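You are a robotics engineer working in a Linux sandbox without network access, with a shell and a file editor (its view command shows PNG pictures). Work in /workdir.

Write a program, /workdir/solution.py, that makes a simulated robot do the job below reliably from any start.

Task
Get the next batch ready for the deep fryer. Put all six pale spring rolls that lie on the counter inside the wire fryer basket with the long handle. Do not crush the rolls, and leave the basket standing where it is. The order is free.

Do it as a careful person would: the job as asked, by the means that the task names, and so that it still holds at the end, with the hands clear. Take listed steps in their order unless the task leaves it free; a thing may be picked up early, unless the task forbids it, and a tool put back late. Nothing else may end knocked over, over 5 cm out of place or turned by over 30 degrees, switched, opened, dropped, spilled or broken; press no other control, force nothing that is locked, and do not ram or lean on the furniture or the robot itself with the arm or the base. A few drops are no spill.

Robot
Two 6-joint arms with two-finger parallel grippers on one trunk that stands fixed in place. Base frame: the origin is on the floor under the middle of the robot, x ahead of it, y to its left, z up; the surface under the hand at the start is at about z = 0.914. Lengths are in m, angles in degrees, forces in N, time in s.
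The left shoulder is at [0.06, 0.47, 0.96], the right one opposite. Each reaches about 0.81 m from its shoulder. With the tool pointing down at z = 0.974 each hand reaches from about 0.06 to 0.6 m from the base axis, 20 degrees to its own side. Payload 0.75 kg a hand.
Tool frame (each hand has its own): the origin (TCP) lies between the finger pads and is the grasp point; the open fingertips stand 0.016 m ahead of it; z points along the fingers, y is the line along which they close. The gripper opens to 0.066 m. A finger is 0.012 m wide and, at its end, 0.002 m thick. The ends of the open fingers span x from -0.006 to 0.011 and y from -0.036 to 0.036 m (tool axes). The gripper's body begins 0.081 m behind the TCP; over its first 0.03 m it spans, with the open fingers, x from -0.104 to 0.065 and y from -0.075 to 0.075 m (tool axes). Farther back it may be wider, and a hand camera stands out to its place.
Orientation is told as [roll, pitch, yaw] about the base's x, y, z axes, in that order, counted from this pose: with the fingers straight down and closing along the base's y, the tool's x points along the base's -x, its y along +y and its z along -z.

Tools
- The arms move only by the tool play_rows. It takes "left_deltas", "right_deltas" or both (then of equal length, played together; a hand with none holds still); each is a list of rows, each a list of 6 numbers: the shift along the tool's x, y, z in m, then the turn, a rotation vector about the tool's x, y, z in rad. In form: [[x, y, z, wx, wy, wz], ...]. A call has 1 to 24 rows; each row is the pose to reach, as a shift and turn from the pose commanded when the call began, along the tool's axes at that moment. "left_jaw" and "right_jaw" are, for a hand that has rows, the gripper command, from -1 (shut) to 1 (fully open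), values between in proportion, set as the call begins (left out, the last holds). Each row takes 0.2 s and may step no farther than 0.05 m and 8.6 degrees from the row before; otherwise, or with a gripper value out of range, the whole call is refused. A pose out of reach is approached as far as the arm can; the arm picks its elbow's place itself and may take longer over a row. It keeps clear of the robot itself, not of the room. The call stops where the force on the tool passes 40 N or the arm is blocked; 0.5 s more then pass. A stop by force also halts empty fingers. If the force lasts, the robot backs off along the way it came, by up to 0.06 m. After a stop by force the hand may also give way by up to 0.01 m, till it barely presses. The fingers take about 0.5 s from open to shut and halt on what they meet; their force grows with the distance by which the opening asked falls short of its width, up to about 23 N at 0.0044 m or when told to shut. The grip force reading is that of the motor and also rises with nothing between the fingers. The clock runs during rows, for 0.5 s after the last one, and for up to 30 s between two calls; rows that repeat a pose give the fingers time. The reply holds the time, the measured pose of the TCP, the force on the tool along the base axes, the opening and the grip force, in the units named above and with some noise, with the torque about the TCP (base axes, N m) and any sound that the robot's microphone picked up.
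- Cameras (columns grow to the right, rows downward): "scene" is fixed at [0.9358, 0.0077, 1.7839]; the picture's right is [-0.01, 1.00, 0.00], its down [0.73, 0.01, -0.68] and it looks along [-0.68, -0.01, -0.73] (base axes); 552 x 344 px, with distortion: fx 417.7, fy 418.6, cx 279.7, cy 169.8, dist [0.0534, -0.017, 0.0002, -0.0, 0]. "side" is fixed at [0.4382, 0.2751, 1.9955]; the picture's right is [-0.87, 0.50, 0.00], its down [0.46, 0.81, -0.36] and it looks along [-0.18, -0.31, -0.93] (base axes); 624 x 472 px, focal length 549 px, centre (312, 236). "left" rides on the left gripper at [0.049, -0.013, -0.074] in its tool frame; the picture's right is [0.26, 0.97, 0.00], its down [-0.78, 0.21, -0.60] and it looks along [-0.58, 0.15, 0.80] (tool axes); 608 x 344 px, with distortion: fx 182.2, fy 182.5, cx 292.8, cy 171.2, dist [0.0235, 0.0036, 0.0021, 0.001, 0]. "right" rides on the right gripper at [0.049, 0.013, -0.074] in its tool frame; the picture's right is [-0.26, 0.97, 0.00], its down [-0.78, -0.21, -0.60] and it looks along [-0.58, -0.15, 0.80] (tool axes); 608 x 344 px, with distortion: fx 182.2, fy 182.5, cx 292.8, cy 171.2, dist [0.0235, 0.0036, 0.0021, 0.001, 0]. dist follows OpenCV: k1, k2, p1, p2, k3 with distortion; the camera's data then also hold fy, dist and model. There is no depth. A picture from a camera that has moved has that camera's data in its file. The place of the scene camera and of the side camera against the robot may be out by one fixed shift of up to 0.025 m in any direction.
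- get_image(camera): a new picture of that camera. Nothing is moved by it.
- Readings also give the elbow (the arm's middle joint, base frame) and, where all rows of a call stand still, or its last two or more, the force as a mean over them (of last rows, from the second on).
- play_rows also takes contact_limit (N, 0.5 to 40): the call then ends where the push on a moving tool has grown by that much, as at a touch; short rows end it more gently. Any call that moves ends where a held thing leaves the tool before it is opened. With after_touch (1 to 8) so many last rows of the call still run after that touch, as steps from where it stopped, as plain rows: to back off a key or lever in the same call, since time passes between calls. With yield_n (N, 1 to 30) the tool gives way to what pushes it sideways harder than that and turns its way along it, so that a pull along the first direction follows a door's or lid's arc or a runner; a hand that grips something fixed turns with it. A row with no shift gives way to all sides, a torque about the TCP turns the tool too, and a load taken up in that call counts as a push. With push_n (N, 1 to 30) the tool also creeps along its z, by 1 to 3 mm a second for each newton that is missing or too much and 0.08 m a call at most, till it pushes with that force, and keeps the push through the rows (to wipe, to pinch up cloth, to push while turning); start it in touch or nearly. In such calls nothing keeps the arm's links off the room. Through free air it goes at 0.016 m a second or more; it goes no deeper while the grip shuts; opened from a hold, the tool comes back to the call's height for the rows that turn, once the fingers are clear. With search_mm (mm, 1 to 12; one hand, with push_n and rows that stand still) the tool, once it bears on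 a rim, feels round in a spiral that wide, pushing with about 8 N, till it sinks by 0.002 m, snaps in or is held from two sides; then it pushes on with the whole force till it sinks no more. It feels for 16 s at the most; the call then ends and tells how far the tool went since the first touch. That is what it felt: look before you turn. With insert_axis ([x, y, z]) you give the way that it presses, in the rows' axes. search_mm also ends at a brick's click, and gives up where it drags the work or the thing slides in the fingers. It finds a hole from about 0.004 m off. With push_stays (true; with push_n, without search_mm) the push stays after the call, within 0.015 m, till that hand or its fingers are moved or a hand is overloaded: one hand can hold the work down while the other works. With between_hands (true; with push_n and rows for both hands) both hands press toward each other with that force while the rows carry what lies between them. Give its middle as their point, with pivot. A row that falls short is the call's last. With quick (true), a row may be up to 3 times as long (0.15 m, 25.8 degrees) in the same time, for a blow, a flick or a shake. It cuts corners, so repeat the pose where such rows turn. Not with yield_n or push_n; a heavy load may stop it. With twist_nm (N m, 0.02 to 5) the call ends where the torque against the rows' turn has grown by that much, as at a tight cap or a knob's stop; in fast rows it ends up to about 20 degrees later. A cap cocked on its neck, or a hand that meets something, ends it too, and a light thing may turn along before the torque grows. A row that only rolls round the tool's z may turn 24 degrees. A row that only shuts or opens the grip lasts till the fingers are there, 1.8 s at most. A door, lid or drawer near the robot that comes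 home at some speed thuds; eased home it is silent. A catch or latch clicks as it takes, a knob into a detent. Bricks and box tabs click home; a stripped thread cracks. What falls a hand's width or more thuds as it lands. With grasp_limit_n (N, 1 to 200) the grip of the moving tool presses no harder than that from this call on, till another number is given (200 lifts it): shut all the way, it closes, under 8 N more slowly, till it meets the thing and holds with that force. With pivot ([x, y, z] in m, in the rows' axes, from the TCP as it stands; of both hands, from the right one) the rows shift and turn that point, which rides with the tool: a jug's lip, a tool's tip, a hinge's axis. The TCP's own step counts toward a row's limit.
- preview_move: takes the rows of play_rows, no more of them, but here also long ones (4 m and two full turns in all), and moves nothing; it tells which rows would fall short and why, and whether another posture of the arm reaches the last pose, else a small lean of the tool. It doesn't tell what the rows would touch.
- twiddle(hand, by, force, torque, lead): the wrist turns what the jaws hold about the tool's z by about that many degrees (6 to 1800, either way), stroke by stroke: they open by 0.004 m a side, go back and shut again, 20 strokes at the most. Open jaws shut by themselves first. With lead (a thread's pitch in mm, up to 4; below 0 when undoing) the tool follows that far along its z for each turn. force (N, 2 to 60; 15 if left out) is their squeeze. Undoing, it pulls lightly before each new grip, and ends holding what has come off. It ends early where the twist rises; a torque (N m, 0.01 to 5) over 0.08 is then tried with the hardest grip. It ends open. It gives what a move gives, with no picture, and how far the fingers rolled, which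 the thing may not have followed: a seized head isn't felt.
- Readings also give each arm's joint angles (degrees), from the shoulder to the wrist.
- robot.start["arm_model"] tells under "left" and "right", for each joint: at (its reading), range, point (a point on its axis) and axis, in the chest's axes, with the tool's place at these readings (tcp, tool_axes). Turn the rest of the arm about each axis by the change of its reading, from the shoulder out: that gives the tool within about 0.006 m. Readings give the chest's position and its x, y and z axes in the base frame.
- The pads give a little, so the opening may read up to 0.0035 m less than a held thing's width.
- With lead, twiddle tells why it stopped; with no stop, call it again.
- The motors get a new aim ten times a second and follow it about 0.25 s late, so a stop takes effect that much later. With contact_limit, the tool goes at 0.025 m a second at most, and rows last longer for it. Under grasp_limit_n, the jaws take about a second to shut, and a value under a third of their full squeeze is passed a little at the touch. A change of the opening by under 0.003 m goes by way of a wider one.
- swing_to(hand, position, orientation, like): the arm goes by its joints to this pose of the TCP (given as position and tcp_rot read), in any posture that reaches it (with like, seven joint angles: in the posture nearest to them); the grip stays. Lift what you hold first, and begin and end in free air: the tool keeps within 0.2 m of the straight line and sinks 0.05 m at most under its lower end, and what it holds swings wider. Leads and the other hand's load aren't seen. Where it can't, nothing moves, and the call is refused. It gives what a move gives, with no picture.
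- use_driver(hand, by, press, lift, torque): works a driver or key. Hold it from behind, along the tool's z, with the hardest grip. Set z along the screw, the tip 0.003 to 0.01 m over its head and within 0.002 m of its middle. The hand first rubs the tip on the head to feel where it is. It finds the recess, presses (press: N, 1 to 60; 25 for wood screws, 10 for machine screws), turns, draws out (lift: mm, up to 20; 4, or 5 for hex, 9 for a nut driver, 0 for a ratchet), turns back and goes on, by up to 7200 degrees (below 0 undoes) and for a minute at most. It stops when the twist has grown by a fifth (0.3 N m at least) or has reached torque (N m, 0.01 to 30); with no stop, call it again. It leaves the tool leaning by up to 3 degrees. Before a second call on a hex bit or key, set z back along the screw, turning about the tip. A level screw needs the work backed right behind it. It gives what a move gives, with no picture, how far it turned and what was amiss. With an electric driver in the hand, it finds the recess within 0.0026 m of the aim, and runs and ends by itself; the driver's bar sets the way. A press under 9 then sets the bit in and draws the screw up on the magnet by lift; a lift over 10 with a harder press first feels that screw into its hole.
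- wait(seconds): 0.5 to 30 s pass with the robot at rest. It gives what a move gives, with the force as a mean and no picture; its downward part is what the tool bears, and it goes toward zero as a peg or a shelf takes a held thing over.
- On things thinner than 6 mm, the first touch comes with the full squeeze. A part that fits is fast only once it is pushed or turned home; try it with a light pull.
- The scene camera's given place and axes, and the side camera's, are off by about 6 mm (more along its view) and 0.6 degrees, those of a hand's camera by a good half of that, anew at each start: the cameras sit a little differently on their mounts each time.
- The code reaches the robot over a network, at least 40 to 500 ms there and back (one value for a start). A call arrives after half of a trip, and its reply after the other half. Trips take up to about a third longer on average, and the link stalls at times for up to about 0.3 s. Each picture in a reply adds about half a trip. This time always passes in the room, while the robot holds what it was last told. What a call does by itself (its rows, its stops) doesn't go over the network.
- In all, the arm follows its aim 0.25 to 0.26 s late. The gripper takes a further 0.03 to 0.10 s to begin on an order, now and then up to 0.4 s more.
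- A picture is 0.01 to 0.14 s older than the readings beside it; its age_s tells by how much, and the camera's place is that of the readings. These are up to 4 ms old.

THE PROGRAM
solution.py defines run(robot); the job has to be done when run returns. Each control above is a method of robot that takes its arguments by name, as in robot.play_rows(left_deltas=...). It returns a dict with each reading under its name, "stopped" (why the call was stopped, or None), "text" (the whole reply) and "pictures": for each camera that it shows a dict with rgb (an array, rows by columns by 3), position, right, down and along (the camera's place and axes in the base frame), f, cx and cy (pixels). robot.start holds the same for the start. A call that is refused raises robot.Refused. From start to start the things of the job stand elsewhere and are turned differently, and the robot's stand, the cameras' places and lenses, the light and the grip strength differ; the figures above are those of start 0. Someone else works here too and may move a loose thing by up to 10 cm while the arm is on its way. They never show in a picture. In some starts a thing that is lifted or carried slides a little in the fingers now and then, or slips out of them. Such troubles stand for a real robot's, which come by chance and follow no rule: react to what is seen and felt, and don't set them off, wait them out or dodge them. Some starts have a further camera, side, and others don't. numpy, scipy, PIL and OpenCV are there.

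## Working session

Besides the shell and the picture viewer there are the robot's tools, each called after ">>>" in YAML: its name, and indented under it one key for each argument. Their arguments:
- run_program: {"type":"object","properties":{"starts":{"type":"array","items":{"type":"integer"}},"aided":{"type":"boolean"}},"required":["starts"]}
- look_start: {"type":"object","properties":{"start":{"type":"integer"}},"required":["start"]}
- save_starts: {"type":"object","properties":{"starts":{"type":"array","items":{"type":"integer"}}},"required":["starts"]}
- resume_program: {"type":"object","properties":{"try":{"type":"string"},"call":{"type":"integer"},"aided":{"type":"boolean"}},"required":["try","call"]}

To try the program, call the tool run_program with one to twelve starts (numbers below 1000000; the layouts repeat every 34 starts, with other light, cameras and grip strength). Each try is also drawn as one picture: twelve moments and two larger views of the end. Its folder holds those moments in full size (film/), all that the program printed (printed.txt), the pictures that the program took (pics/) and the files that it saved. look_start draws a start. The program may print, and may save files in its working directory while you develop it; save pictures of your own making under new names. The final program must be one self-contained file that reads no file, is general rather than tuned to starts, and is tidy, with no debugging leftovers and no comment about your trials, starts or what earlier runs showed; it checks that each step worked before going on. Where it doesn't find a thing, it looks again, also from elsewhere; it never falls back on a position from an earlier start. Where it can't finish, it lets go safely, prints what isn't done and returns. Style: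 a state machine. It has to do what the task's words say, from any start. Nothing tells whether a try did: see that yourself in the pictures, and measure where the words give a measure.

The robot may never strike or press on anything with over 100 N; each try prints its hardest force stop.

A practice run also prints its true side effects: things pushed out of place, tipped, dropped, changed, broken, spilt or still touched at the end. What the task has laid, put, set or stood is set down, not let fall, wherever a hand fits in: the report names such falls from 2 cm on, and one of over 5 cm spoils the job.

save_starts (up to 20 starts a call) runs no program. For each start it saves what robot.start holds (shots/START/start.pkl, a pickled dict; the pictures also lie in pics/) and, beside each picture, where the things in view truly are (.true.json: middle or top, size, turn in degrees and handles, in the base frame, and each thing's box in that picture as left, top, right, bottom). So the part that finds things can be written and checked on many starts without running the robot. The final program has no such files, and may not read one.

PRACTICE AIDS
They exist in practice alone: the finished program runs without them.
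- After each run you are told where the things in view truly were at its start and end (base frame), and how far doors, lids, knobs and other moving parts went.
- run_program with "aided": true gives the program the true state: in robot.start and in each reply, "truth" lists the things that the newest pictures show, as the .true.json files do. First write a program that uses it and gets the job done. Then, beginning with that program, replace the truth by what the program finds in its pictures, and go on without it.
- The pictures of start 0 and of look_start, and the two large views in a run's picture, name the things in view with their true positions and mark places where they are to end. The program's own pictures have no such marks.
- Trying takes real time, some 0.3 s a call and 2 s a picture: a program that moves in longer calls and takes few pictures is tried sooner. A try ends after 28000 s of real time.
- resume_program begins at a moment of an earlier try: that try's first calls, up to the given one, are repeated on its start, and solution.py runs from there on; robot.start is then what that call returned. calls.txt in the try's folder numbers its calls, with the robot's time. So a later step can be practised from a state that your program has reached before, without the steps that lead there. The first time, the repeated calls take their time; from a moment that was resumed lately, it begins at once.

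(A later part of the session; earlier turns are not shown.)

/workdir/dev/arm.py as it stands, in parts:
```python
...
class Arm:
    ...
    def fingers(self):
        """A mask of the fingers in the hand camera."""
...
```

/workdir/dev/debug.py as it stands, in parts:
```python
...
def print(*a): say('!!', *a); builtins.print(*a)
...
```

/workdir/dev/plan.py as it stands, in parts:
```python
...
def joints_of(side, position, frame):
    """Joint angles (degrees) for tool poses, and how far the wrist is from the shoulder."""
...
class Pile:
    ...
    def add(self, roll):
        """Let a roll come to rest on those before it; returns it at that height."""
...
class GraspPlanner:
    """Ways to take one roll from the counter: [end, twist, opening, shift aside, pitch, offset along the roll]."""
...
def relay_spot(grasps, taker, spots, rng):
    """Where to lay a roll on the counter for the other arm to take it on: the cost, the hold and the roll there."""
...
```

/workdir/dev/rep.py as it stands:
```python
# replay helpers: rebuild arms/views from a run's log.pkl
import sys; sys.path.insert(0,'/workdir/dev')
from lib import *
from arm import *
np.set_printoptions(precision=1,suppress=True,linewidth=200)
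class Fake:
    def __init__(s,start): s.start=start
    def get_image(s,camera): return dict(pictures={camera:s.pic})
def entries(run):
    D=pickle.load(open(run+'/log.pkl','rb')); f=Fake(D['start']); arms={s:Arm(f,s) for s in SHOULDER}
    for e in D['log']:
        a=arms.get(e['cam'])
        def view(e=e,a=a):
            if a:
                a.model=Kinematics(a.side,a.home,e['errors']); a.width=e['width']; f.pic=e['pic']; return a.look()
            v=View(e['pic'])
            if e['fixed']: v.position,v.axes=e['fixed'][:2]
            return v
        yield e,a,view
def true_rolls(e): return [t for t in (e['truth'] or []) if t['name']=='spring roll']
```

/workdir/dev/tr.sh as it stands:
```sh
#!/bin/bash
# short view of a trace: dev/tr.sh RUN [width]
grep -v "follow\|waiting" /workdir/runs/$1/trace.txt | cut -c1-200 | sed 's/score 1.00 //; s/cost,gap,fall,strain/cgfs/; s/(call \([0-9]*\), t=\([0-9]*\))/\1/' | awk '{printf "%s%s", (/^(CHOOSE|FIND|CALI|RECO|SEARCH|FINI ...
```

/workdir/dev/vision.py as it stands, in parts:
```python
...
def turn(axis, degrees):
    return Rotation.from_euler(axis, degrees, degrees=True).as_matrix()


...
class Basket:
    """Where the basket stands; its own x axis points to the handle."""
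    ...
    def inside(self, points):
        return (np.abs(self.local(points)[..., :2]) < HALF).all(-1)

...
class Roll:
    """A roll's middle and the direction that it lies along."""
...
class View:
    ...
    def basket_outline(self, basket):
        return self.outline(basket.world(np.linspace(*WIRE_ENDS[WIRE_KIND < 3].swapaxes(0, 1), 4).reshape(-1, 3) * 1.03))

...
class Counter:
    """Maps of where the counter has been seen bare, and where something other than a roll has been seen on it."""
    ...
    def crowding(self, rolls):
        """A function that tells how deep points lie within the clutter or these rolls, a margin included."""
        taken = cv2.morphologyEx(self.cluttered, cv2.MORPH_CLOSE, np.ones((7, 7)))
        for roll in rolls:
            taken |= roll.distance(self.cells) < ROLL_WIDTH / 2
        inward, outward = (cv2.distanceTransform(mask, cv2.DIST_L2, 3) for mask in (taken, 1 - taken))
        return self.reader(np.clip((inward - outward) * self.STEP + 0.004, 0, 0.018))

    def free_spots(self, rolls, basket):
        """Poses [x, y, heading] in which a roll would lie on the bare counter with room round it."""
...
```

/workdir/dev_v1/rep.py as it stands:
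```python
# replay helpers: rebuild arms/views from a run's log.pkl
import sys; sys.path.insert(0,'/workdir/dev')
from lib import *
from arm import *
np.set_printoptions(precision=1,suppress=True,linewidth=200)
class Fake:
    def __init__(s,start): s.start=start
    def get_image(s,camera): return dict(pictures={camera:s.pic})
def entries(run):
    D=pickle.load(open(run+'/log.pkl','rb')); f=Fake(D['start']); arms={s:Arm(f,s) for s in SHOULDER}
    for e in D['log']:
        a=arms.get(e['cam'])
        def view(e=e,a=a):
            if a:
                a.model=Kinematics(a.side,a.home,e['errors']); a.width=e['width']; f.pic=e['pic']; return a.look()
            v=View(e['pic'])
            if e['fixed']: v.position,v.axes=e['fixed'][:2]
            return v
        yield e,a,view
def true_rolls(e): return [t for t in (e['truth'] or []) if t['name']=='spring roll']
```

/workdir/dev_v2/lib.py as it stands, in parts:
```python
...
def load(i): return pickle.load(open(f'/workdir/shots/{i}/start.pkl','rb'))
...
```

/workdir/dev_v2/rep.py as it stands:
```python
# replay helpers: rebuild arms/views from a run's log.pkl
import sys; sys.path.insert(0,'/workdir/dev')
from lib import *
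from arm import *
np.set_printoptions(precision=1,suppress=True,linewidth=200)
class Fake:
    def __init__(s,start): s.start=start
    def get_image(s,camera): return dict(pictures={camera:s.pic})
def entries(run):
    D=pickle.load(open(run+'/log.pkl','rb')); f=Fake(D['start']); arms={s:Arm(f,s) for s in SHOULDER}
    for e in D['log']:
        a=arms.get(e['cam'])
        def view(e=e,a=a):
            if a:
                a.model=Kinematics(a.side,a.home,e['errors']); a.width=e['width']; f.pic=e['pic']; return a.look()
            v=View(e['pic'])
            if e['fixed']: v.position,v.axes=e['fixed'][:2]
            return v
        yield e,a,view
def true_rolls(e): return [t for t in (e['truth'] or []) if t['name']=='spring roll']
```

>>> run_program:
  starts: [67,43,47,53]
  aided: true

```text
start 67: the program ran to its end; ended at 479 s after 230 calls; force stops 2, the hardest at 40 N; side effects: spring roll was let fall 3 cm into its place; picture: runs/014_start67/film.png
truly, at the start (base frame, m): spring roll middle [0.53, -0.27, 0.926], turned 76.0 degrees; fryer basket top [0.49, 0.1, 0.918], turned 90.0 degrees; spring roll middle [0.525, -0.081, 0.925], turned -172.0 degrees; spring roll middle [0.397, -0.161, 0.926], turned -58.0 degrees; spring roll middle [0.661, 0.29, 0.926], turned 175.0 degrees; spring roll middle [0.511, 0.245, 0.926], turned -31.0 degrees; spring roll middle [0.407, 0.254, 0.927], turned 81.0 degrees; tea towel middle [0.449, 0.51, 0.917], its own corners [[0.354, 0.372, 0.915], [0.36, 0.371, 0.917], [0.36, 0.381, 0.918], [0.357, 0.383, 0.919]], 26% lying open; kitchen scale tare button middle [0.619, 0.375, 0.933], slid to -0.0 (shut 0.0, open 0.002); raw chicken nugget middle [0.65, -0.37, 0.933],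 turned -89.0 degrees
truly, at the end (base frame, m): spring roll middle [0.578, 0.076, 0.93], turned -90.0 degrees; fryer basket top [0.49, 0.1, 0.918], turned 90.0 degrees; spring roll middle [0.511, 0.12, 0.942], turned -109.0 degrees; spring roll middle [0.543, 0.124, 0.93], turned 54.0 degrees; spring roll middle [0.553, 0.087, 0.942], turned 76.0 degrees; spring roll middle [0.483, 0.106, 0.93], turned -90.0 degrees; spring roll middle [0.432, 0.108, 0.931], turned -84.0 degrees; tea towel middle [0.449, 0.51, 0.917], its own corners [[0.354, 0.372, 0.915], [0.36, 0.371, 0.917], [0.36, 0.381, 0.918], [0.357, 0.383, 0.919]], 26% lying open; kitchen scale tare button middle [0.619, 0.375, 0.933], slid to -0.0 (shut 0.0, open 0.002); raw chicken nugget middle [0.65, -0.37, 0.933], turned -89.0 degrees
truly, parts that move: kitchen scale tare button slides from 0 (shut) to 2 (open) mm: -0 at the start, -0 to -0 on the way, -0 at the end; right cupboard door turns from 0 (shut) to 108 (open) degrees: 0 at the start, 0 to 0 on the way, 0 at the end; left cupboard door turns from 0 (shut) to 108 (open) degrees: 0 at the start, 0 to 0 on the way, 0 at the end
SET_DOWN was cut short: stopped in row 5 (left hand): the force on the tool passed its limit at 40 N (the readings are from after the stop); the commanded pose is now the measured one
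SET_DOWN was cut short: stopped in row 4 (left hand): the force on the tool passed its limit at 40 N (the readings are from after the stop); the commanded pose is now the measured one
Done: 6 rolls are in the basket.

start 43: the program ran to its end; ended at 399 s after 200 calls; force stops 0; side effects: none; picture: runs/014_start43/film.png
truly, at the start (base frame, m): spring roll middle [0.326, -0.141, 0.926], turned 166.0 degrees; fryer basket top [0.469, 0.006, 0.918], turned 90.0 degrees; spring roll middle [0.499, -0.157, 0.925], turned -42.0 degrees; spring roll middle [0.256, -0.275, 0.926], turned -120.0 degrees; spring roll middle [0.471, 0.176, 0.926], turned -64.0 degrees; spring roll middle [0.382, 0.158, 0.926], turned -88.0 degrees; spring roll middle [0.269, 0.232, 0.927], turned 11.0 degrees; tea towel middle [0.349, 0.41, 0.917], its own corners [[0.254, 0.272, 0.915], [0.26, 0.271, 0.917], [0.26, 0.281, 0.918], [0.257, 0.283, 0.919]], 26% lying open; raw chicken nugget middle [0.55, -0.47, 0.933], turned -89.0 degrees; trivet middle [0.39, 0.72, 0.923], turned -90.0 degrees; raw chicken nugget middle [0.592, -0.504, 0.933], turned -93.0 degrees; raw chicken nugget middle [0.592, -0.436, 0.933], turned 94.0 degrees; dinner plate middle [0.615, -0.47, 0.926], turned -90.0 degrees; raw chicken nugget middle [0.641, -0.505, 0.932], turned 87.0 degrees; kitchen scale middle [0.605, 0.33, 0.923], turned -90.0 degrees; raw chicken nugget middle [0.64, -0.436, 0.933], turned -87.0 degrees
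truly, at the end (base frame, m): spring roll middle [0.478, 0.018, 0.93], turned -94.0 degrees; fryer basket top [0.469, 0.006, 0.918], turned 90.0 degrees; spring roll middle [0.507, -0.001, 0.931], turned 83.0 degrees; spring roll middle [0.54, 0.01, 0.93], turned -90.0 degrees; spring roll middle [0.489, 0.0, 0.949], turned -96.0 degrees; spring roll middle [0.416, -0.017, 0.937], turned -164.0 degrees; spring roll middle [0.527, -0.003, 0.952], turned 85.0 degrees; tea towel middle [0.349, 0.41, 0.917], its own corners [[0.254, 0.272, 0.915], [0.26, 0.271, 0.917], [0.26, 0.281, 0.918], [0.257, 0.283, 0.919]], 26% lying open; raw chicken nugget middle [0.55, -0.47, 0.933], turned -89.0 degrees; trivet middle [0.39, 0.72, 0.923], turned -90.0 degrees; raw chicken nugget middle [0.592, -0.504, 0.933], turned -93.0 degrees; raw chicken nugget middle [0.592, -0.436, 0.933], turned 94.0 degrees; dinner plate middle [0.615, -0.47, 0.926], turned -90.0 degrees; kitchen scale middle [0.605, 0.33, 0.923], turned -90.0 degrees; raw chicken nugget middle [0.641, -0.505, 0.932], turned 87.0 degrees; raw chicken nugget middle [0.64, -0.436, 0.933], turned -87.0 degrees
truly, parts that move: kitchen scale tare button slides from 0 (shut) to 2 (open) mm: -0 at the start, -0 to -0 on the way, -0 at the end; tomato ketchup bottle flip lid turns from 0 (shut) to 150 (open) degrees: -0 at the start, -0 to -0 on the way, -0 at the end; dial turns from 0 (shut) to 355 (open) degrees: 0 at the start, 0 to 0 on the way, 0 at the end
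Done: 6 rolls are in the basket.

start 47: the program ran to its end; ended at 338 s after 196 calls; force stops 0; side effects: none; picture: runs/014_start47/film.png
truly, at the start (base frame, m): spring roll middle [0.497, -0.242, 0.926], turned 82.0 degrees; fryer basket top [0.502, 0.017, 0.918], turned 91.0 degrees; spring roll middle [0.417, -0.214, 0.925], turned 111.0 degrees; spring roll middle [0.31, -0.209, 0.926], turned 85.0 degrees; spring roll middle [0.618, 0.244, 0.926], turned -9.0 degrees; spring roll middle [0.419, 0.269, 0.926], turned -88.0 degrees; spring roll middle [0.46, 0.167, 0.927], turned 172.0 degrees; tea towel middle [0.399, 0.46, 0.917], its own corners [[0.304, 0.322, 0.915], [0.31, 0.321, 0.917], [0.31, 0.331, 0.918], [0.307, 0.333, 0.919]], 26% lying open; raw chicken nugget middle [0.6, -0.42, 0.933], turned -89.0 degrees; kitchen scale tare button middle [0.569, 0.325, 0.933], slid to -0.0 (shut 0.0, open 0.002); trivet middle [0.44, 0.77, 0.923], turned -90.0 degrees; raw chicken nugget middle [0.642, -0.454, 0.933], turned -93.0 degrees; raw chicken nugget middle [0.642, -0.386, 0.933], turned 94.0 degrees; kitchen scale middle [0.655, 0.38, 0.923], turned -90.0 degrees; dinner plate middle [0.665, -0.42, 0.926], turned -90.0 degrees
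truly, at the end (base frame, m): spring roll middle [0.59, 0.032, 0.93], turned 96.0 degrees; fryer basket top [0.5, 0.018, 0.918], turned 91.0 degrees; spring roll middle [0.565, 0.013, 0.938], turned 85.0 degrees; spring roll middle [0.539, 0.031, 0.93], turned 80.0 degrees; spring roll middle [0.489, 0.01, 0.93], turned -87.0 degrees; spring roll middle [0.543, 0.028, 0.954], turned 93.0 degrees; spring roll middle [0.511, 0.014, 0.946], turned 85.0 degrees; tea towel middle [0.399, 0.46, 0.917], its own corners [[0.304, 0.322, 0.915], [0.31, 0.321, 0.917], [0.31, 0.331, 0.918], [0.307, 0.333, 0.919]], 26% lying open; kitchen scale tare button middle [0.569, 0.325, 0.933], slid to -0.0 (shut 0.0, open 0.002); raw chicken nugget middle [0.6, -0.42, 0.933], turned -89.0 degrees; trivet middle [0.44, 0.77, 0.923], turned -90.0 degrees; raw chicken nugget middle [0.642, -0.454, 0.933], turned -93.0 degrees; raw chicken nugget middle [0.642, -0.386, 0.933], turned 94.0 degrees; kitchen scale middle [0.655, 0.38, 0.923], turned -90.0 degrees; dinner plate middle [0.665, -0.42, 0.926], turned -90.0 degrees
truly, parts that move: kitchen scale tare button slides from 0 (shut) to 2 (open) mm: -0 at the start, -0 to -0 on the way, -0 at the end; tomato ketchup bottle flip lid turns from 0 (shut) to 150 (open) degrees: -0 at the start, -0 to -0 on the way, -0 at the end; dial turns from 0 (shut) to 355 (open) degrees: 0 at the start, 0 to 0 on the way, 0 at the end; left cupboard door turns from 0 (shut) to 108 (open) degrees: 0 at the start, 0 to 0 on the way, 0 at the end
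Done: 6 rolls are in the basket.

start 53: the program ran to its end; ended at 398 s after 194 calls; force stops 0; side effects: none; picture: runs/014_start53/film.png
truly, at the start (base frame, m): spring roll middle [0.693, -0.142, 0.926], turned 39.0 degrees; fryer basket top [0.54, 0.0, 0.918], turned 90.0 degrees; spring roll middle [0.529, -0.327, 0.925], turned 176.0 degrees; spring roll middle [0.431, -0.159, 0.926], turned -22.0 degrees; spring roll middle [0.623, 0.2, 0.926], turned 16.0 degrees; spring roll middle [0.543, 0.199, 0.926], turned 88.0 degrees; spring roll middle [0.409, 0.204, 0.927], turned -45.0 degrees; tea towel middle [0.499, 0.41, 0.917], its own corners [[0.404, 0.272, 0.915], [0.41, 0.271, 0.917], [0.41, 0.281, 0.918], [0.407, 0.283, 0.919]], 26% lying open; trivet middle [0.54, 0.72, 0.923], turned -90.0 degrees
truly, at the end (base frame, m): spring roll middle [0.635, 0.008, 0.929], turned 90.0 degrees; fryer basket top [0.537, 0.0, 0.918], turned 90.0 degrees; spring roll middle [0.572, 0.013, 0.929], turned -91.0 degrees; spring roll middle [0.606, 0.026, 0.932], turned 92.0 degrees; spring roll middle [0.589, -0.012, 0.949], turned -88.0 degrees; spring roll middle [0.536, -0.019, 0.932], turned 100.0 degrees; spring roll middle [0.503, -0.022, 0.93], turned -75.0 degrees; tea towel middle [0.499, 0.41, 0.917], its own corners [[0.404, 0.272, 0.915], [0.41, 0.271, 0.917], [0.41, 0.281, 0.918], [0.407, 0.283, 0.919]], 26% lying open; trivet middle [0.54, 0.72, 0.923], turned -90.0 degrees
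truly, parts that move: kitchen scale tare button slides from 0 (shut) to 2 (open) mm: -0 at the start, -0 to -0 on the way, -0 at the end; right cupboard door turns from 0 (shut) to 108 (open) degrees: 0 at the start, 0 to 0 on the way, 0 at the end; left cupboard door turns from 0 (shut) to 108 (open) degrees: 0 at the start, 0 to 0 on the way, 0 at the end
Done: 6 rolls are in the basket.
```

```bash
cd /workdir; dev/tr.sh 014_start67 1100; tail -qn1 runs/014_*/trace.txt
```

```text
FIND_BASKET 0 | basket at [493. 84.4] 0.2 [([0.49, 0.1], 0.0)]
CALIBRATE 2 | basket at [491.5 99.8] 0.4 [([0.49, 0.1], 0.0)] | misfit [0.4 0.5 0.6 0.8 0.6 0.5 0.2 0.4 0.2 0.3] shares [0.61, 0.86] | left [ 0.1 -0.2 0.4 0.3 -0.4 -1.3 -0.4 -0.8 -2.1 5.3 0.8 -0.4 -0.1 0. 0.1] | right [-0.8 0.2 -0.2 2. -0.9 1. 0.4 0.6 3.9 2.8 1.8 -1.4 -0.2 0. -0.2]
CHOOSE 32 | plan right [ 534.8 -274.9] RELAY [400. -70.] 0.0 (0, 0) cost 63 |APPROACH 34 | sight 36 [ 531.5 -269.2] 76 al -1 ac 1 z 0 yaw 0 tilt 0 | way [ 0. 0. 62. 0. 0. 0.] cost,gap [ 0.6 168.4] |GRASP 37 | sight 40 [ 531.5 -269.4] 76 al -1 ac 1 z 0 yaw 0 tilt 0 | close 47 -> 0.0269 4.4 N |LAY_ASIDE 49 | held 51 [ 4. 6.2 -0.1] slid 0.0 match 0.73>0.74 w 0.0222 true [7.9 0.5 5.5]
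CHOOSE 58 | plan left [ 394.1 -161.5] [ 51.6 21.6 49.6 5.4 -29.9 5.8 40.1 15.3] cost 28 |APPROACH 61 | sight 63 [ 398.9 -162.2] 123 al 2 ac 1 z 0 yaw -1 tilt 0 | way [ 1. 0. 62. 0. 40.1 15.3] cost,gap [ 9.1 18.9] |GRASP 64 | sight 67 [ 396.2 -161.1] 121 al -0 ac -1 z 0 yaw 1 tilt 0 | close 70 -> 0.0243 5.8 N |CARRY 72 | held 75 [-6.1 17.3 40.3] slid 0.0 match 0.10>0.33 w 0.0243 true [-11.2 0.9 16.7] | place [ 51.6 20.6 50.5 6.1 -27.6 3. 40.3 0. ] cgfs [15.8 18. 7.9 0. ] |SET_DOWN 76 |INSPECT 84 | laid 3/0 true inside 1
CHOOSE 86 | plan left [398.6 -75.3] [ 57.3 -18.3 -59.1 18.2 13.8 3. 40.1 18.1] cost 31 |APPROACH 88 | sight 90 [401.6 -74.9] 1 al -5 ac 2 z 0 yaw 0 tilt 1 | way [ 0. 0. 50. 4. 40.1 18.1] cost,gap [11.3 25.8] |GRASP 91 | sight 95 [399.7 -75.3] -0 al -3 ac 2 z 0 yaw 1 tilt 1 | close 98 -> 0.0230 5.7 N |CARRY 100 | held 102 [-0.6 22.6 43.8] slid 14.8 match 0.06>0.36 w 0.0227 true [-11.4 -0.7 20.7] | held 104 [ 5.5 22.2 36.7] slid 10.4 match 0.10>0.44 w 0.0227 true [-11.5 -1.2 20.7] | held 106 [ 5.5 22.2 36.7] slid 0.0 match 0.35>0.35 w 0.0227 true [-12.1 -1.5 21.2] | place [ 67.8 -13.5 -73.5 18.2 26.5 3. 36.7 0. ] cgfs [14.7 18.4 6.2 0. ] |SET_DOWN 107 |INSPECT 115 | laid 2/0 4/-6 true inside 2
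CHOOSE 117 | plan left [665.1 288.8] [ 43.8 -8.9 -88.8 11.4 16.6 3. 20. 0.5] cost 16 |APPROACH 119 | sight 121 [661.8 290.1] -5 al -1 ac -0 z 0 yaw 0 tilt 2 | way [ 0. 0. 62. 0. 20. 0.5] cost,gap [ 1.1 29.7] |GRASP 122 | sight 125 [661. 289.8] -5 al 0 ac 0 z 0 yaw 0 tilt 2 | close 128 -> 0.0232 4.5 N |CARRY 130 | held 132 [ 4.5 6.7 20.7] slid 0.0 match 0.35>0.44 w 0.0232 true [ 4.8 -1.9 7.8] | place [ 43. -10.5 -87.3 8.7 15.5 3.1 20.7 0. ] cgfs [15.7 18.1 6.6 0. ] |SET_DOWN 133 |INSPECT 141 | laid 2/0 4/-4 20/-10 true inside 3
CHOOSE 143 | plan left [514.5 243.2] [-10.7 4.4 -90. -2. -1.3 3. 0. -9. ] cost 36 |APPROACH 145 | sight 147 [511.5 243.9] 149 al 1 ac -1 z 0 yaw 0 tilt 0 | way [ 1. -16. 40. 0. 0. -9.] cost,gap [26. 6.7] |GRASP 148 | sight 152 [510.7 243.8] 149 al 0 ac -1 z 0 yaw -0 tilt 0 | close 155 -> 0.0250 3.2 N |CARRY 157 | held 159 [13.1 8.2 -0.1] slid 0.0 match 0.57>0.57 w 0.0251 true [12.5 -0.9 8.2] | place [-10.7 4.8 -90. -0.3 0.4 3. -0.1 0. ] cgfs [11.8 21.6 3.2 0. ] |SET_DOWN 160 | call 166 stopped: stopped in row 5 (left hand): the force on the tool passed its limit at 40 N (the readings are from after the stop); the commanded pose is now the measured one [] |!! SET_DOWN was cut short: stopped in row 5 (left hand): the force on the tool passed its limit at 40 N (the readings are from after the stop); the commanded pose is now the measured one
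RECOVER 166 |INSPECT 169 | laid 1/0 2/0 20/-10 2/0 true inside 4
CHOOSE 171 | plan right [529.4 -83.5] [ 27.8 11.3 63.1 -14.7 -21.8 20.4 42.5 -10.4] cost 99 |APPROACH 174 | sight 176 [523.3 -83.1] 8 al 2 ac 2 z -1 yaw -0 tilt 1 | way [ 0. 0. 62. 0. 42.5 -10.4] cost,gap [ 9.3 21.8] |GRASP 177 | sight 180 [522.3 -82.7] 9 al 3 ac 1 z -1 yaw -1 tilt 1 | close 183 -> 0.0226 6.4 N |CARRY 185 | held 187 [10.8 -0.7 42.9] slid 0.0 match 0.26>0.29 w 0.0226 true [6.6 0.9 1.3] | place [ 26.3 5.6 64.5 -8.8 -33.8 3. 42.9 0. ] cgfs [46.1 12.1 17.4 0. ] |SET_DOWN 188 |INSPECT 196 | laid 5/0 1/0 19/-9 3/0 10/-29 true inside 5
CHOOSE 198 | plan left [410.8 250.5] [-20.4 -21.8 182.2 10.5 9.5 3. -0.3 -20.5] cost 39 |APPROACH 201 | sight 203 [407.8 255.8] 82 al -2 ac 1 z 1 yaw -1 tilt 0 | way [ 0. 0. 62. 0. -0.3 -20.5] cost,gap [ 2.2 23. ] |GRASP 204 | sight 207 [407. 252.6] 81 al 1 ac 0 z 1 yaw 0 tilt 0 | close 210 -> 0.0262 5.1 N |CARRY 212 | held 215 [26.9 3.1 -0.2] slid 0.0 match 0.59>0.61 w 0.0259 true [26.8 -0.9 3.4] | place [-55.5 10.8 -82.9 -9.9 -22.2 3. -0.2 0. ] cgfs [24.2 16.7 10.9 0. ] |SET_DOWN 216 | call 222 stopped: stopped in row 4 (left hand): the force on the tool passed its limit at 40 N (the readings are from after the stop); the commanded pose is now the measured one [] |!! SET_DOWN was cut short: stopped in row 4 (left hand): the force on the tool passed its limit at 40 N (the readings are from after the stop); the commanded pose is now the measured one
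RECOVER 222 |INSPECT 225 | laid 10/0 4/0 14/-12 2/-4 18/-35 4/1 true inside 6
CHOOSE 227
SEARCH 229
FINISH 230 |!! Done: 6 rolls are in the basket. |real 772 s, cpu 93 s

real 646 s, cpu 69 s
real 576 s, cpu 65 s
real 633 s, cpu 66 s
real 772 s, cpu 93 s
```

```bash
cd /workdir; for s in 43 47 53; do echo == $s; grep "basket\|BASKET \|None\|place\|held\|close\|misfit\|!!" runs/014_start$s/trace.txt | sed 's/cost,gap,fall,strain/cgfs/; s/  */ /g' | awk '{printf "%s%s", (/close/ ? "\n" : " |"), $0}'; echo; done
```

```text
== 43
 |FIND_BASKET (call 0, t=0) | basket at [477.8 -9.2] 0.7 [([0.469, 0.006], 0.0)] | basket at [470.8 4.8] -0.2 [([0.469, 0.006], 0.0)] | misfit [0.5 0.6 0.6 0.5 0.6 0.6 0.5 0.3 0.5 0.3] shares [0.6, 0.86]
 close 43 -> 0.0246 4.7 N | held 47 [18.7 0.2 14.4] slid 0.0 match 0.54>0.61 w 0.0246 true [21. 1.6 3.8] | place [ 59.1 7.8 90. -9.6 -27.9 3. 14.4 0. ] cgfs [10. 18.1 10.7 0. ]
 close 70 -> 0.0231 4.5 N | held 74 [15.7 -2.8 35.4] slid 0.0 match 0.34>0.44 w 0.0231 true [16.2 2.1 -0.8] | place [21.6 11.7 73.6 2.4 -5.5 3. 35.4 0. ] cgfs [12. 18. 5. 0.]
 close 98 -> 0.0275 2.5 N | held 102 [18.7 5. -0.4] slid 0.0 match 0.76>0.78 w 0.0233 true [20.3 1.1 4.6] | place [ 52. -8.3 90. -8.3 -39.5 3. -0.4 0. ] cgfs [15.9 18.1 9.3 0. ]
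 close 127 -> 0.0288 4.7 N | held 131 [ 25.7 23.5 -38. ] slid 24.8 match 0.38>0.66 w 0.0255 true [23.9 2.3 19.1] | held 133 [ 25.7 23.5 -38. ] slid 0.0 match 0.71>0.71 w 0.0255 true [24.2 2.9 19. ] | place [ 53.2 -10.6 106.9 -15.4 -25.7 3. -38. 0. ] cgfs [23.1 18.6 8.8 0. ]
 close 156 -> 0.0251 4.1 N | held 160 [11.1 2.6 14.5] slid 0.0 match 0.54>0.55 w 0.0235 true [12.9 -1.5 2.1] | place [ 7.9 -8.4 -90.1 -0.3 17.4 3. 14.5 0. ] cgfs [20.2 18.1 10.5 0. ]
 close 182 -> 0.0293 3.7 N | held 186 [-7. 6.8 10.4] slid 0.0 match 0.71>0.73 w 0.0262 true [-10.2 -1.5 5.8] | place [-38.9 -22.8 190.6 26.7 12.3 3. 10.4 0. ] cgfs [38.5 18. 5.3 0. ] |!! Done: 6 rolls are in the basket.
== 47
 |FIND_BASKET (call 0, t=0) | basket at [508.9 39.5] -0.4 [([0.502, 0.017], 1.0)] | basket at [505.8 16.2] 0.8 [([0.502, 0.017], 1.0)] | misfit [0.4 0.3 0.5 0.2 0.5 1. 0.6 0.3 0.6 0.7] shares [0.69, 0.6]
 close 41 -> 0.0250 3.9 N | held 45 [19.7 1.3 18.5] slid 0.0 match 0.57>0.58 w 0.0230 true [17.2 2.5 -1.3] | place [ 66.1 10.8 90. -10.5 -40.2 3. 18.5 0. ] cgfs [10.1 17.9 11.4 0. ]
 close 68 -> 0.0328 0.1 N | held 72 [ 7.5 4.1 18.5] slid 0.0 match 0.48>0.60 w 0.0254 true [5.5 1.4 2.5] | place [ 34.8 12.1 76.3 -10.9 -28.9 3. 18.5 0. ] cgfs [16.3 18. 11.7 0. ]
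 close 96 -> 0.0289 3.0 N | held 100 [16.7 1.3 18.6] slid 0.0 match 0.51>0.56 w 0.0242 true [18. 1.1 -1.4] | place [ 53.3 -4.2 70.6 -14.7 -34.4 3. 18.6 0. ] cgfs [20.8 18.1 7.7 0. ]
 close 123 -> 0.0230 4.5 N | held 127 [21.3 -2.2 25. ] slid 0.0 match 0.27>0.39 w 0.0230 true [22.4 -4.1 -4.5] | place [-13.5 -9.2 -90.2 -3.5 2.6 3. 25. 0. ] cgfs [14.1 16.5 5.8 0. ]
 close 150 -> 0.0254 4.2 N | held 155 [ 5.5 9.8 -15.1] slid 0.0 match 0.89>0.89 w 0.0254 true [4.6 2.6 7.1] | place [ 6. -6.4 90. 7.2 -8.2 3.7 -15.1 0. ] cgfs [19.7 20. 7.7 0. ]
 close 177 -> 0.0265 4.3 N | held 182 [17. 5.3 -2. ] slid 0.0 match 0.39>0.41 w 0.0250 true [18.7 -2.9 2.1] | place [ 43.4 7.9 -97.7 -8.3 36.4 3. -2. 0. ] cgfs [37. 17.9 11.6 0. ] |!! Done: 6 rolls are in the basket.
== 53
 |FIND_BASKET (call 0, t=0) | basket at [530.4 19.9] -0.0 [([0.54, 0.0], 0.0)] | basket at [543.9 2.5] 0.1 [([0.54, 0.0], 0.0)] | misfit [0.5 0.6 0.4 0.3 0.4 0.4 0.1 0.4 0.3 0.5] shares [0.6, 0.9]
 close 43 -> 0.0245 6.1 N | held 47 [23. -0.4 19.5] slid 0.0 match 0.52>0.63 w 0.0238 true [25.4 3.4 -2. ] | place [ 39.6 8.2 90. -9.1 -36.6 3. 19.5 0. ] cgfs [11.6 18.5 10.3 0. ]
 close 69 -> 0.0218 6.1 N | held 73 [ 1.5 7.4 48.9] slid 0.0 match 0.00>0.24 w 0.0218 true [6.4 1.4 9.7] | place [ 48.5 17.2 57.8 6.7 -27.3 3. 48.9 0. ] cgfs [23.4 18. 10.9 0. ]
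 close 97 -> 0.0258 5.8 N | held 101 [-5.7 18.4 50.5] slid 0.0 match -0.04>0.03 w 0.0252 true [-6.8 0.3 19.8] | place [ 53.6 21. 51.8 6.4 -34.2 3. 50.5 0. ] cgfs [21.9 18. 6. 0. ]
 close 124 -> 0.0221 5.9 N | held 128 [18.1 -2.6 32.5] slid 0.0 match 0.55>0.57 w 0.0221 true [16. -2.5 -1.9] | place [ 61.4 -9.9 -82.4 1.1 45.4 3. 32.5 0. ] cgfs [13.9 18. 5.2 0. ]
 close 150 -> 0.0279 3.0 N | held 154 [27.3 -1.6 16.7] slid 0.0 match 0.56>0.62 w 0.0262 true [25.7 -3.8 -1.8] | place [ 28.3 8.1 -55.1 -25.6 22.5 3. 16.7 0. ] cgfs [35.2 21.1 12.9 0. ]
 close 176 -> 0.0265 5.1 N | held 180 [21.1 -0.2 16.5] slid 0.0 match 0.66>0.72 w 0.0262 true [22.4 -3.5 0.9] | place [ 22.2 -8.7 -57.5 -25.8 17.8 3. 16.5 0. ] cgfs [32.8 17.3 10. 0. ] |!! Done: 6 rolls are in the basket.
```

```bash
cd /workdir; cat > dev/t_moves.py <<'E'
import sys; sys.path.insert(0,'dev')
from rep import *
run=sys.argv[1]; lo,hi=int(sys.argv[2]),int(sys.argv[3])
for m in pickle.load(open('runs/'+run+'/log.pkl','rb'))['moves']:
    if lo<=m['n']<=hi:
        k=m['kw']; s=k.get('hand') or ('left' if 'left_deltas' in k else 'right'); r=m['reply']
        fr=turn('xyz',r[s+'_tcp_rot'])*[-1,1,-1]; q,reach=joints_of(s,np.array(r[s+'_position']),fr)
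        print(m['n'],m['state'][:5],m['name'][:5],s[0],len(k.get(s+'_deltas',[])),np.array(r[s+'_position'])*1e3,'F',np.array(r[s+'_contact_force']),'q',q,'%.3f w%.0f'%(reach,r[s+'_width']*1e3),'STOP' if r['stopped'] else '')
E
python3 dev/t_moves.py 014_start67 160 168;python3 dev/t_moves.py 014_start67 217 224;  cat > dev/t_bask.py <<'E'
import sys,pickle
for run in sys.argv[1:]:
    last=None
    for e in pickle.load(open('runs/'+run+'/log.pkl','rb'))['log']:
        b=[(t['top'][:2],t['yaw']) for t in e['truth'] or [] if t['name']=='fryer basket' and 'top' in t]
        if b and b[0]!=last: print(run,e['n'],e['state'],b[0]); last=b[0]
E
python3 dev/t_bask.py 014_start47 014_start53; grep -n "SET_DOWN\|^GRASP\|way" runs/014_start53/trace.txt | tr '\n' ' ' | sed 's/  */ /g'; echo;  grep -n "SET_DOWN\|^GRASP\|way" runs/014_start47/trace.txt | tr '\n' ' '| sed 's/  */ /g'
```

```text
161 set_d play_ l 5 [ 477.8   92.4 1009.4] F [ 5.6 -5.2  8.4] q [-42.1  53.   24.8  -0.1  94.8  49.1] 0.592 w25 
162 set_d play_ l 3 [478.5  93.7 974.8] F [-26.1  22.5 -10.6] q [-41.9  57.   23.9  -0.1  96.2  49.2] 0.593 w25 
163 set_d play_ l 2 [480.2  91.7 960.6] F [-7.5  7.8  0.5] q [-42.   57.9  24.9  -0.1  94.7  49.2] 0.592 w25 
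164 set_d play_ l 4 [479.7  92.1 941.8] F [-14.8  13.7  -3.3] q [-42.   60.   24.5  -0.1  95.1  49.2] 0.592 w25 
165 set_d play_ l 2 [479.3  92.4 941.4] F [-17.   16.   -7.1] q [-42.   60.1  24.4  -0.2  95.3  49.2] 0.592 w42 
166 set_d play_ l 5 [479.3  92.  956.1] F [ 7.7 -6.9  4.2] q [-42.   58.5  24.7   0.   95.1  49.1] 0.592 w42 STOP
167 recov swing l 0 [479.1  92.2 952.2] F [-3.3  3.3  3.2] q [-42.1  58.8  24.8   0.   95.1  49.1] 0.592 w42 
168 recov play_ l 9 [ 469.9  100.7 1084.7] F [ 23.9 -20.8  12.5] q [-42.   45.3  24.7   0.   94.8  49.2] 0.592 w42 
217 set_d play_ l 6 [ 435.7   86.2 1008.1] F [ 7.1 -4.5  8.2] q [-37.5  54.   25.9 -23.  102.5  45.3] 0.590 w26 
218 set_d play_ l 3 [438.2  86.  980.6] F [-29.6  20.4  -9.5] q [-37.3  57.8  24.4 -23.1 103.7  45. ] 0.592 w26 
219 set_d play_ l 2 [440.2  87.  964. ] F [-11.7   8.9  -1.5] q [-37.3  60.   23.5 -22.6 104.2  45.3] 0.593 w26 
220 set_d play_ l 4 [439.8  85.8 950.2] F [-12.5   8.1  -1.2] q [-37.3  61.3  23.8 -22.9 103.8  45. ] 0.593 w26 
221 set_d play_ l 2 [439.8  85.8 950. ] F [-6.   4.  -2.4] q [-37.3  61.4  23.7 -22.9 103.9  45. ] 0.593 w42 
222 set_d play_ l 4 [439.4  85.8 963.2] F [ 6.  -5.4  6.9] q [-37.3  59.6  24.4 -23.  103.5  45. ] 0.592 w42 STOP
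223 recov swing l 0 [439.2  85.6 959.3] F [-1.7  1.7  2.8] q [-37.3  60.2  24.2 -23.1 103.6  45. ] 0.592 w42 
224 recov play_ l 9 [ 429.7   95.1 1079.1] F [ 16.8 -11.7   4. ] q [-37.2  47.   24.5 -22.7 103.4  45. ] 0.592 w42 
014_start47 1 find_basket ([0.502, 0.017], 91.0)
014_start47 83 inspect ([0.5, 0.018], 91.0)
014_start53 1 find_basket ([0.54, 0.0], 90.0)
014_start53 58 inspect ([0.537, 0.0], 90.0)
13: way [ 0. 0. 62. 0. 19.1 -21.4] cost,gap [ 2.8 160.4] 14:GRASP (call 37, t=95) 21:SET_DOWN (call 48, t=118) 30: way [ 0. 0. 62. 0. 48.7 0.3] cost,gap [10.2 22.3] 31:GRASP (call 63, t=147) 38:SET_DOWN (call 74, t=168) 47: way [ 1. 0. 50. -4. 50. 9.4] cost,gap [12.6 16.5] 48:GRASP (call 90, t=199) 55:SET_DOWN (call 102, t=221) 64: way [ 0. 0. 62. 0. 32.3 -17.3] cost,gap [ 6.9 18.5] 65:GRASP (call 118, t=253) 72:SET_DOWN (call 129, t=274) 81: way [ 1. 0. 62. 0. 17. -24.3] cost,gap [ 3.2 44.8] 82:GRASP (call 144, t=304) 89:SET_DOWN (call 155, t=324) 98: way [ 1. 0. 62. 0. 16.2 -20.4] cost,gap [ 2.5 35.7] 99:GRASP (call 170, t=351) 106:SET_DOWN (call 181, t=372) 
13: way [ 0. 0. 62. 0. 18.2 -17.7] cost,gap [ 2.9 91.3] 14:GRASP (call 35, t=85) 21:SET_DOWN (call 46, t=103) 30: way [ 0. 0. 62. 0. 18.2 -6.5] cost,gap [ 3. 92.1] 31:GRASP (call 61, t=123) 38:SET_DOWN (call 73, t=143) 47: way [ 0. 0. 62. 0. 18.5 -17. ] cost,gap [ 2.1 66.1] 48:GRASP (call 88, t=165) 55:SET_DOWN (call 101, t=186) 64: way [ 1. 0. 62. 0. 24.7 -19.1] cost,gap [ 4.3 60.1] 65:GRASP (call 117, t=211) 72:SET_DOWN (call 128, t=228) 81: way [ 0. 12. 40. 0. -15.1 -2.8] cost,gap [32.2 6.2] 82:GRASP (call 143, t=250) 89:SET_DOWN (call 156, t=275) 98: way [ 0. 0. 62. 0. -1.9 -15.4] cost,gap [ 1.5 116.6] 99:GRASP (call 171, t=297) 106:SET_DOWN (call 183, t=318) 
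```

```bash
cd /workdir; cat > dev/t_map.py <<'E'
from rep import *
run,upto=sys.argv[1],int(sys.argv[2]); C=Counter(); rng=np.random.default_rng(0); models={}
E=list(entries('runs/'+run)); final={e['cam']:e['errors'] for e,a,v in E if a}; b0=[e['basket'] for e,a,v in E if e['state']=='choose'][0]
for e,a,view in E:
    if a and e['n']<upto and e['held'] is None:
        e['errors']=final[e['cam']]; v=view(); b=Basket(*b0); C.add(v,np.maximum(v.basket_outline(b),a.fingers())); models[a.side]=a.model
    if e['n']<=upto and e['cam']=='scene': T=true_rolls(e)
rolls=[Roll(t['centre'],t['yaw']) for t in T if not b.inside(np.array(t['centre']))]
S=C.free_spots(rolls,b); im=np.dstack([C.bare*120,C.bare*120,np.maximum(C.cluttered*255,C.bare*120)]).astype(np.uint8)
for x,y,h in S: im[int((x-.1)/.0025),int((y+.7)/.0025)]=(0,255,0)
cv2.imwrite('dev/c.png',cv2.resize(im[:300,60:-60],None,fx=2,fy=2,interpolation=0)); print(len(S))
if len(sys.argv)>3:
    r=min(rolls,key=lambda r:np.linalg.norm(r.centre[:2]-eval(sys.argv[3]))); g,t=('right','left') if r.centre[1]<b.origin[1] else ('left','right')
    for k in range(3):
        c,h,s=relay_spot(GraspPlanner(models[g],r,b,C.crowding([x for x in rolls if x is not r])),models[t],S,rng); print(c,h,s and s.centre*1e3,s and s.heading)
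E
python3 dev/t_map.py 014_start67 171 "[.529,-.083]"
```

```text
314
0.05645232277079448 (-15, 0) [ 460. -145.  926.] 120.0
0.05645232277079448 (-15, 0) [ 460. -145.  926.] 120.0
0.05645232277079448 (-15, 0) [ 460. -145.  926.] 120.0
```

View /workdir/dev/c.png

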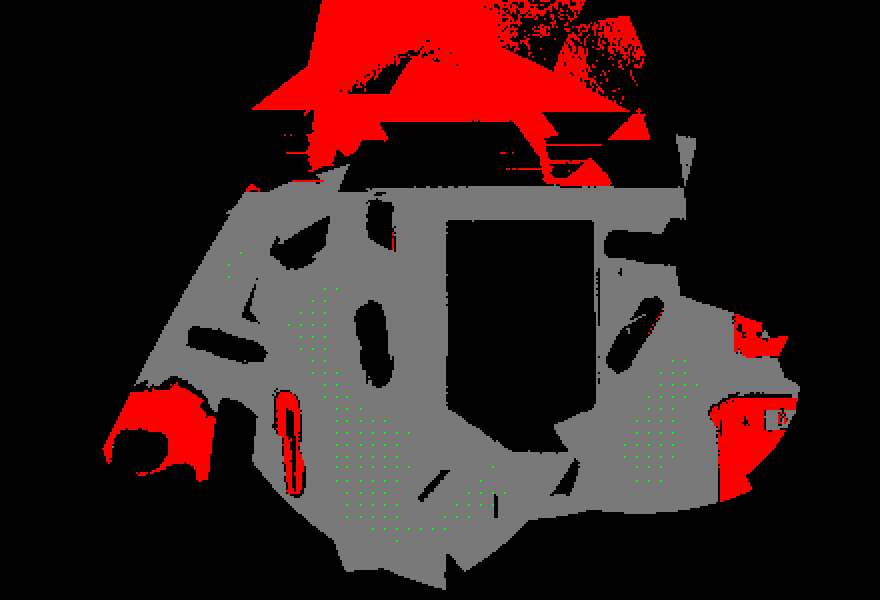

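```bash
cd /workdir; ls; ls dev runs; wc -l dev/vision.py dev/plan.py dev/arm.py dev/main.py
```

```text
dev
dev_v1
dev_v2
pics
runs
shots
solution.py
start0
dev:
arm.py
basket_meas.py
build.py
c.png
c0.png
c1.png
c18.png
c19.png
c2.png
c8.png
debug.py
fit0.pkl
fit18.pkl
fit8.pkl
gprof.py
head.py
lib.py
m_left.png
m_right.png
main.py
o1.txt
o2.txt
plan.py
reg.pkl
rep.py
s0.png
s1.png
s2.png
sets.pkl
sheet.py
show.py
t_bask.py
t_close.py
t_close2.py
t_close3.py
t_dry.py
t_feas.py
t_feat.py
t_feat2.py
t_first.py
t_fit.py
t_force.py
t_fric.py
t_glob.py
t_glob2.py
t_grip.py
t_held.py
t_held2.py
t_hover.py
t_last.py
t_map.py
t_mask.py
t_masks.py
t_model.py
t_model2.py
t_model3.py
t_moves.py
t_pile.py
t_pile2.py
t_reg.py
t_rolls.py
t_rolls2.py
t_sim.py
t_tips.py
t_track.py
t_train.py
tr.sh
vision.py
x_force.py

runs:
003_start8
004_start8
005_start0
005_start19
006_start0
006_start18
006_start8
007_start0
008_start0
009_start0
010_start0
011_start0
012_start2
012_start25
012_start6
013_start59
014_start43
014_start47
014_start53
014_start67
  475 dev/vision.py
  295 dev/plan.py
  264 dev/arm.py
  447 dev/main.py
 1481 total
```

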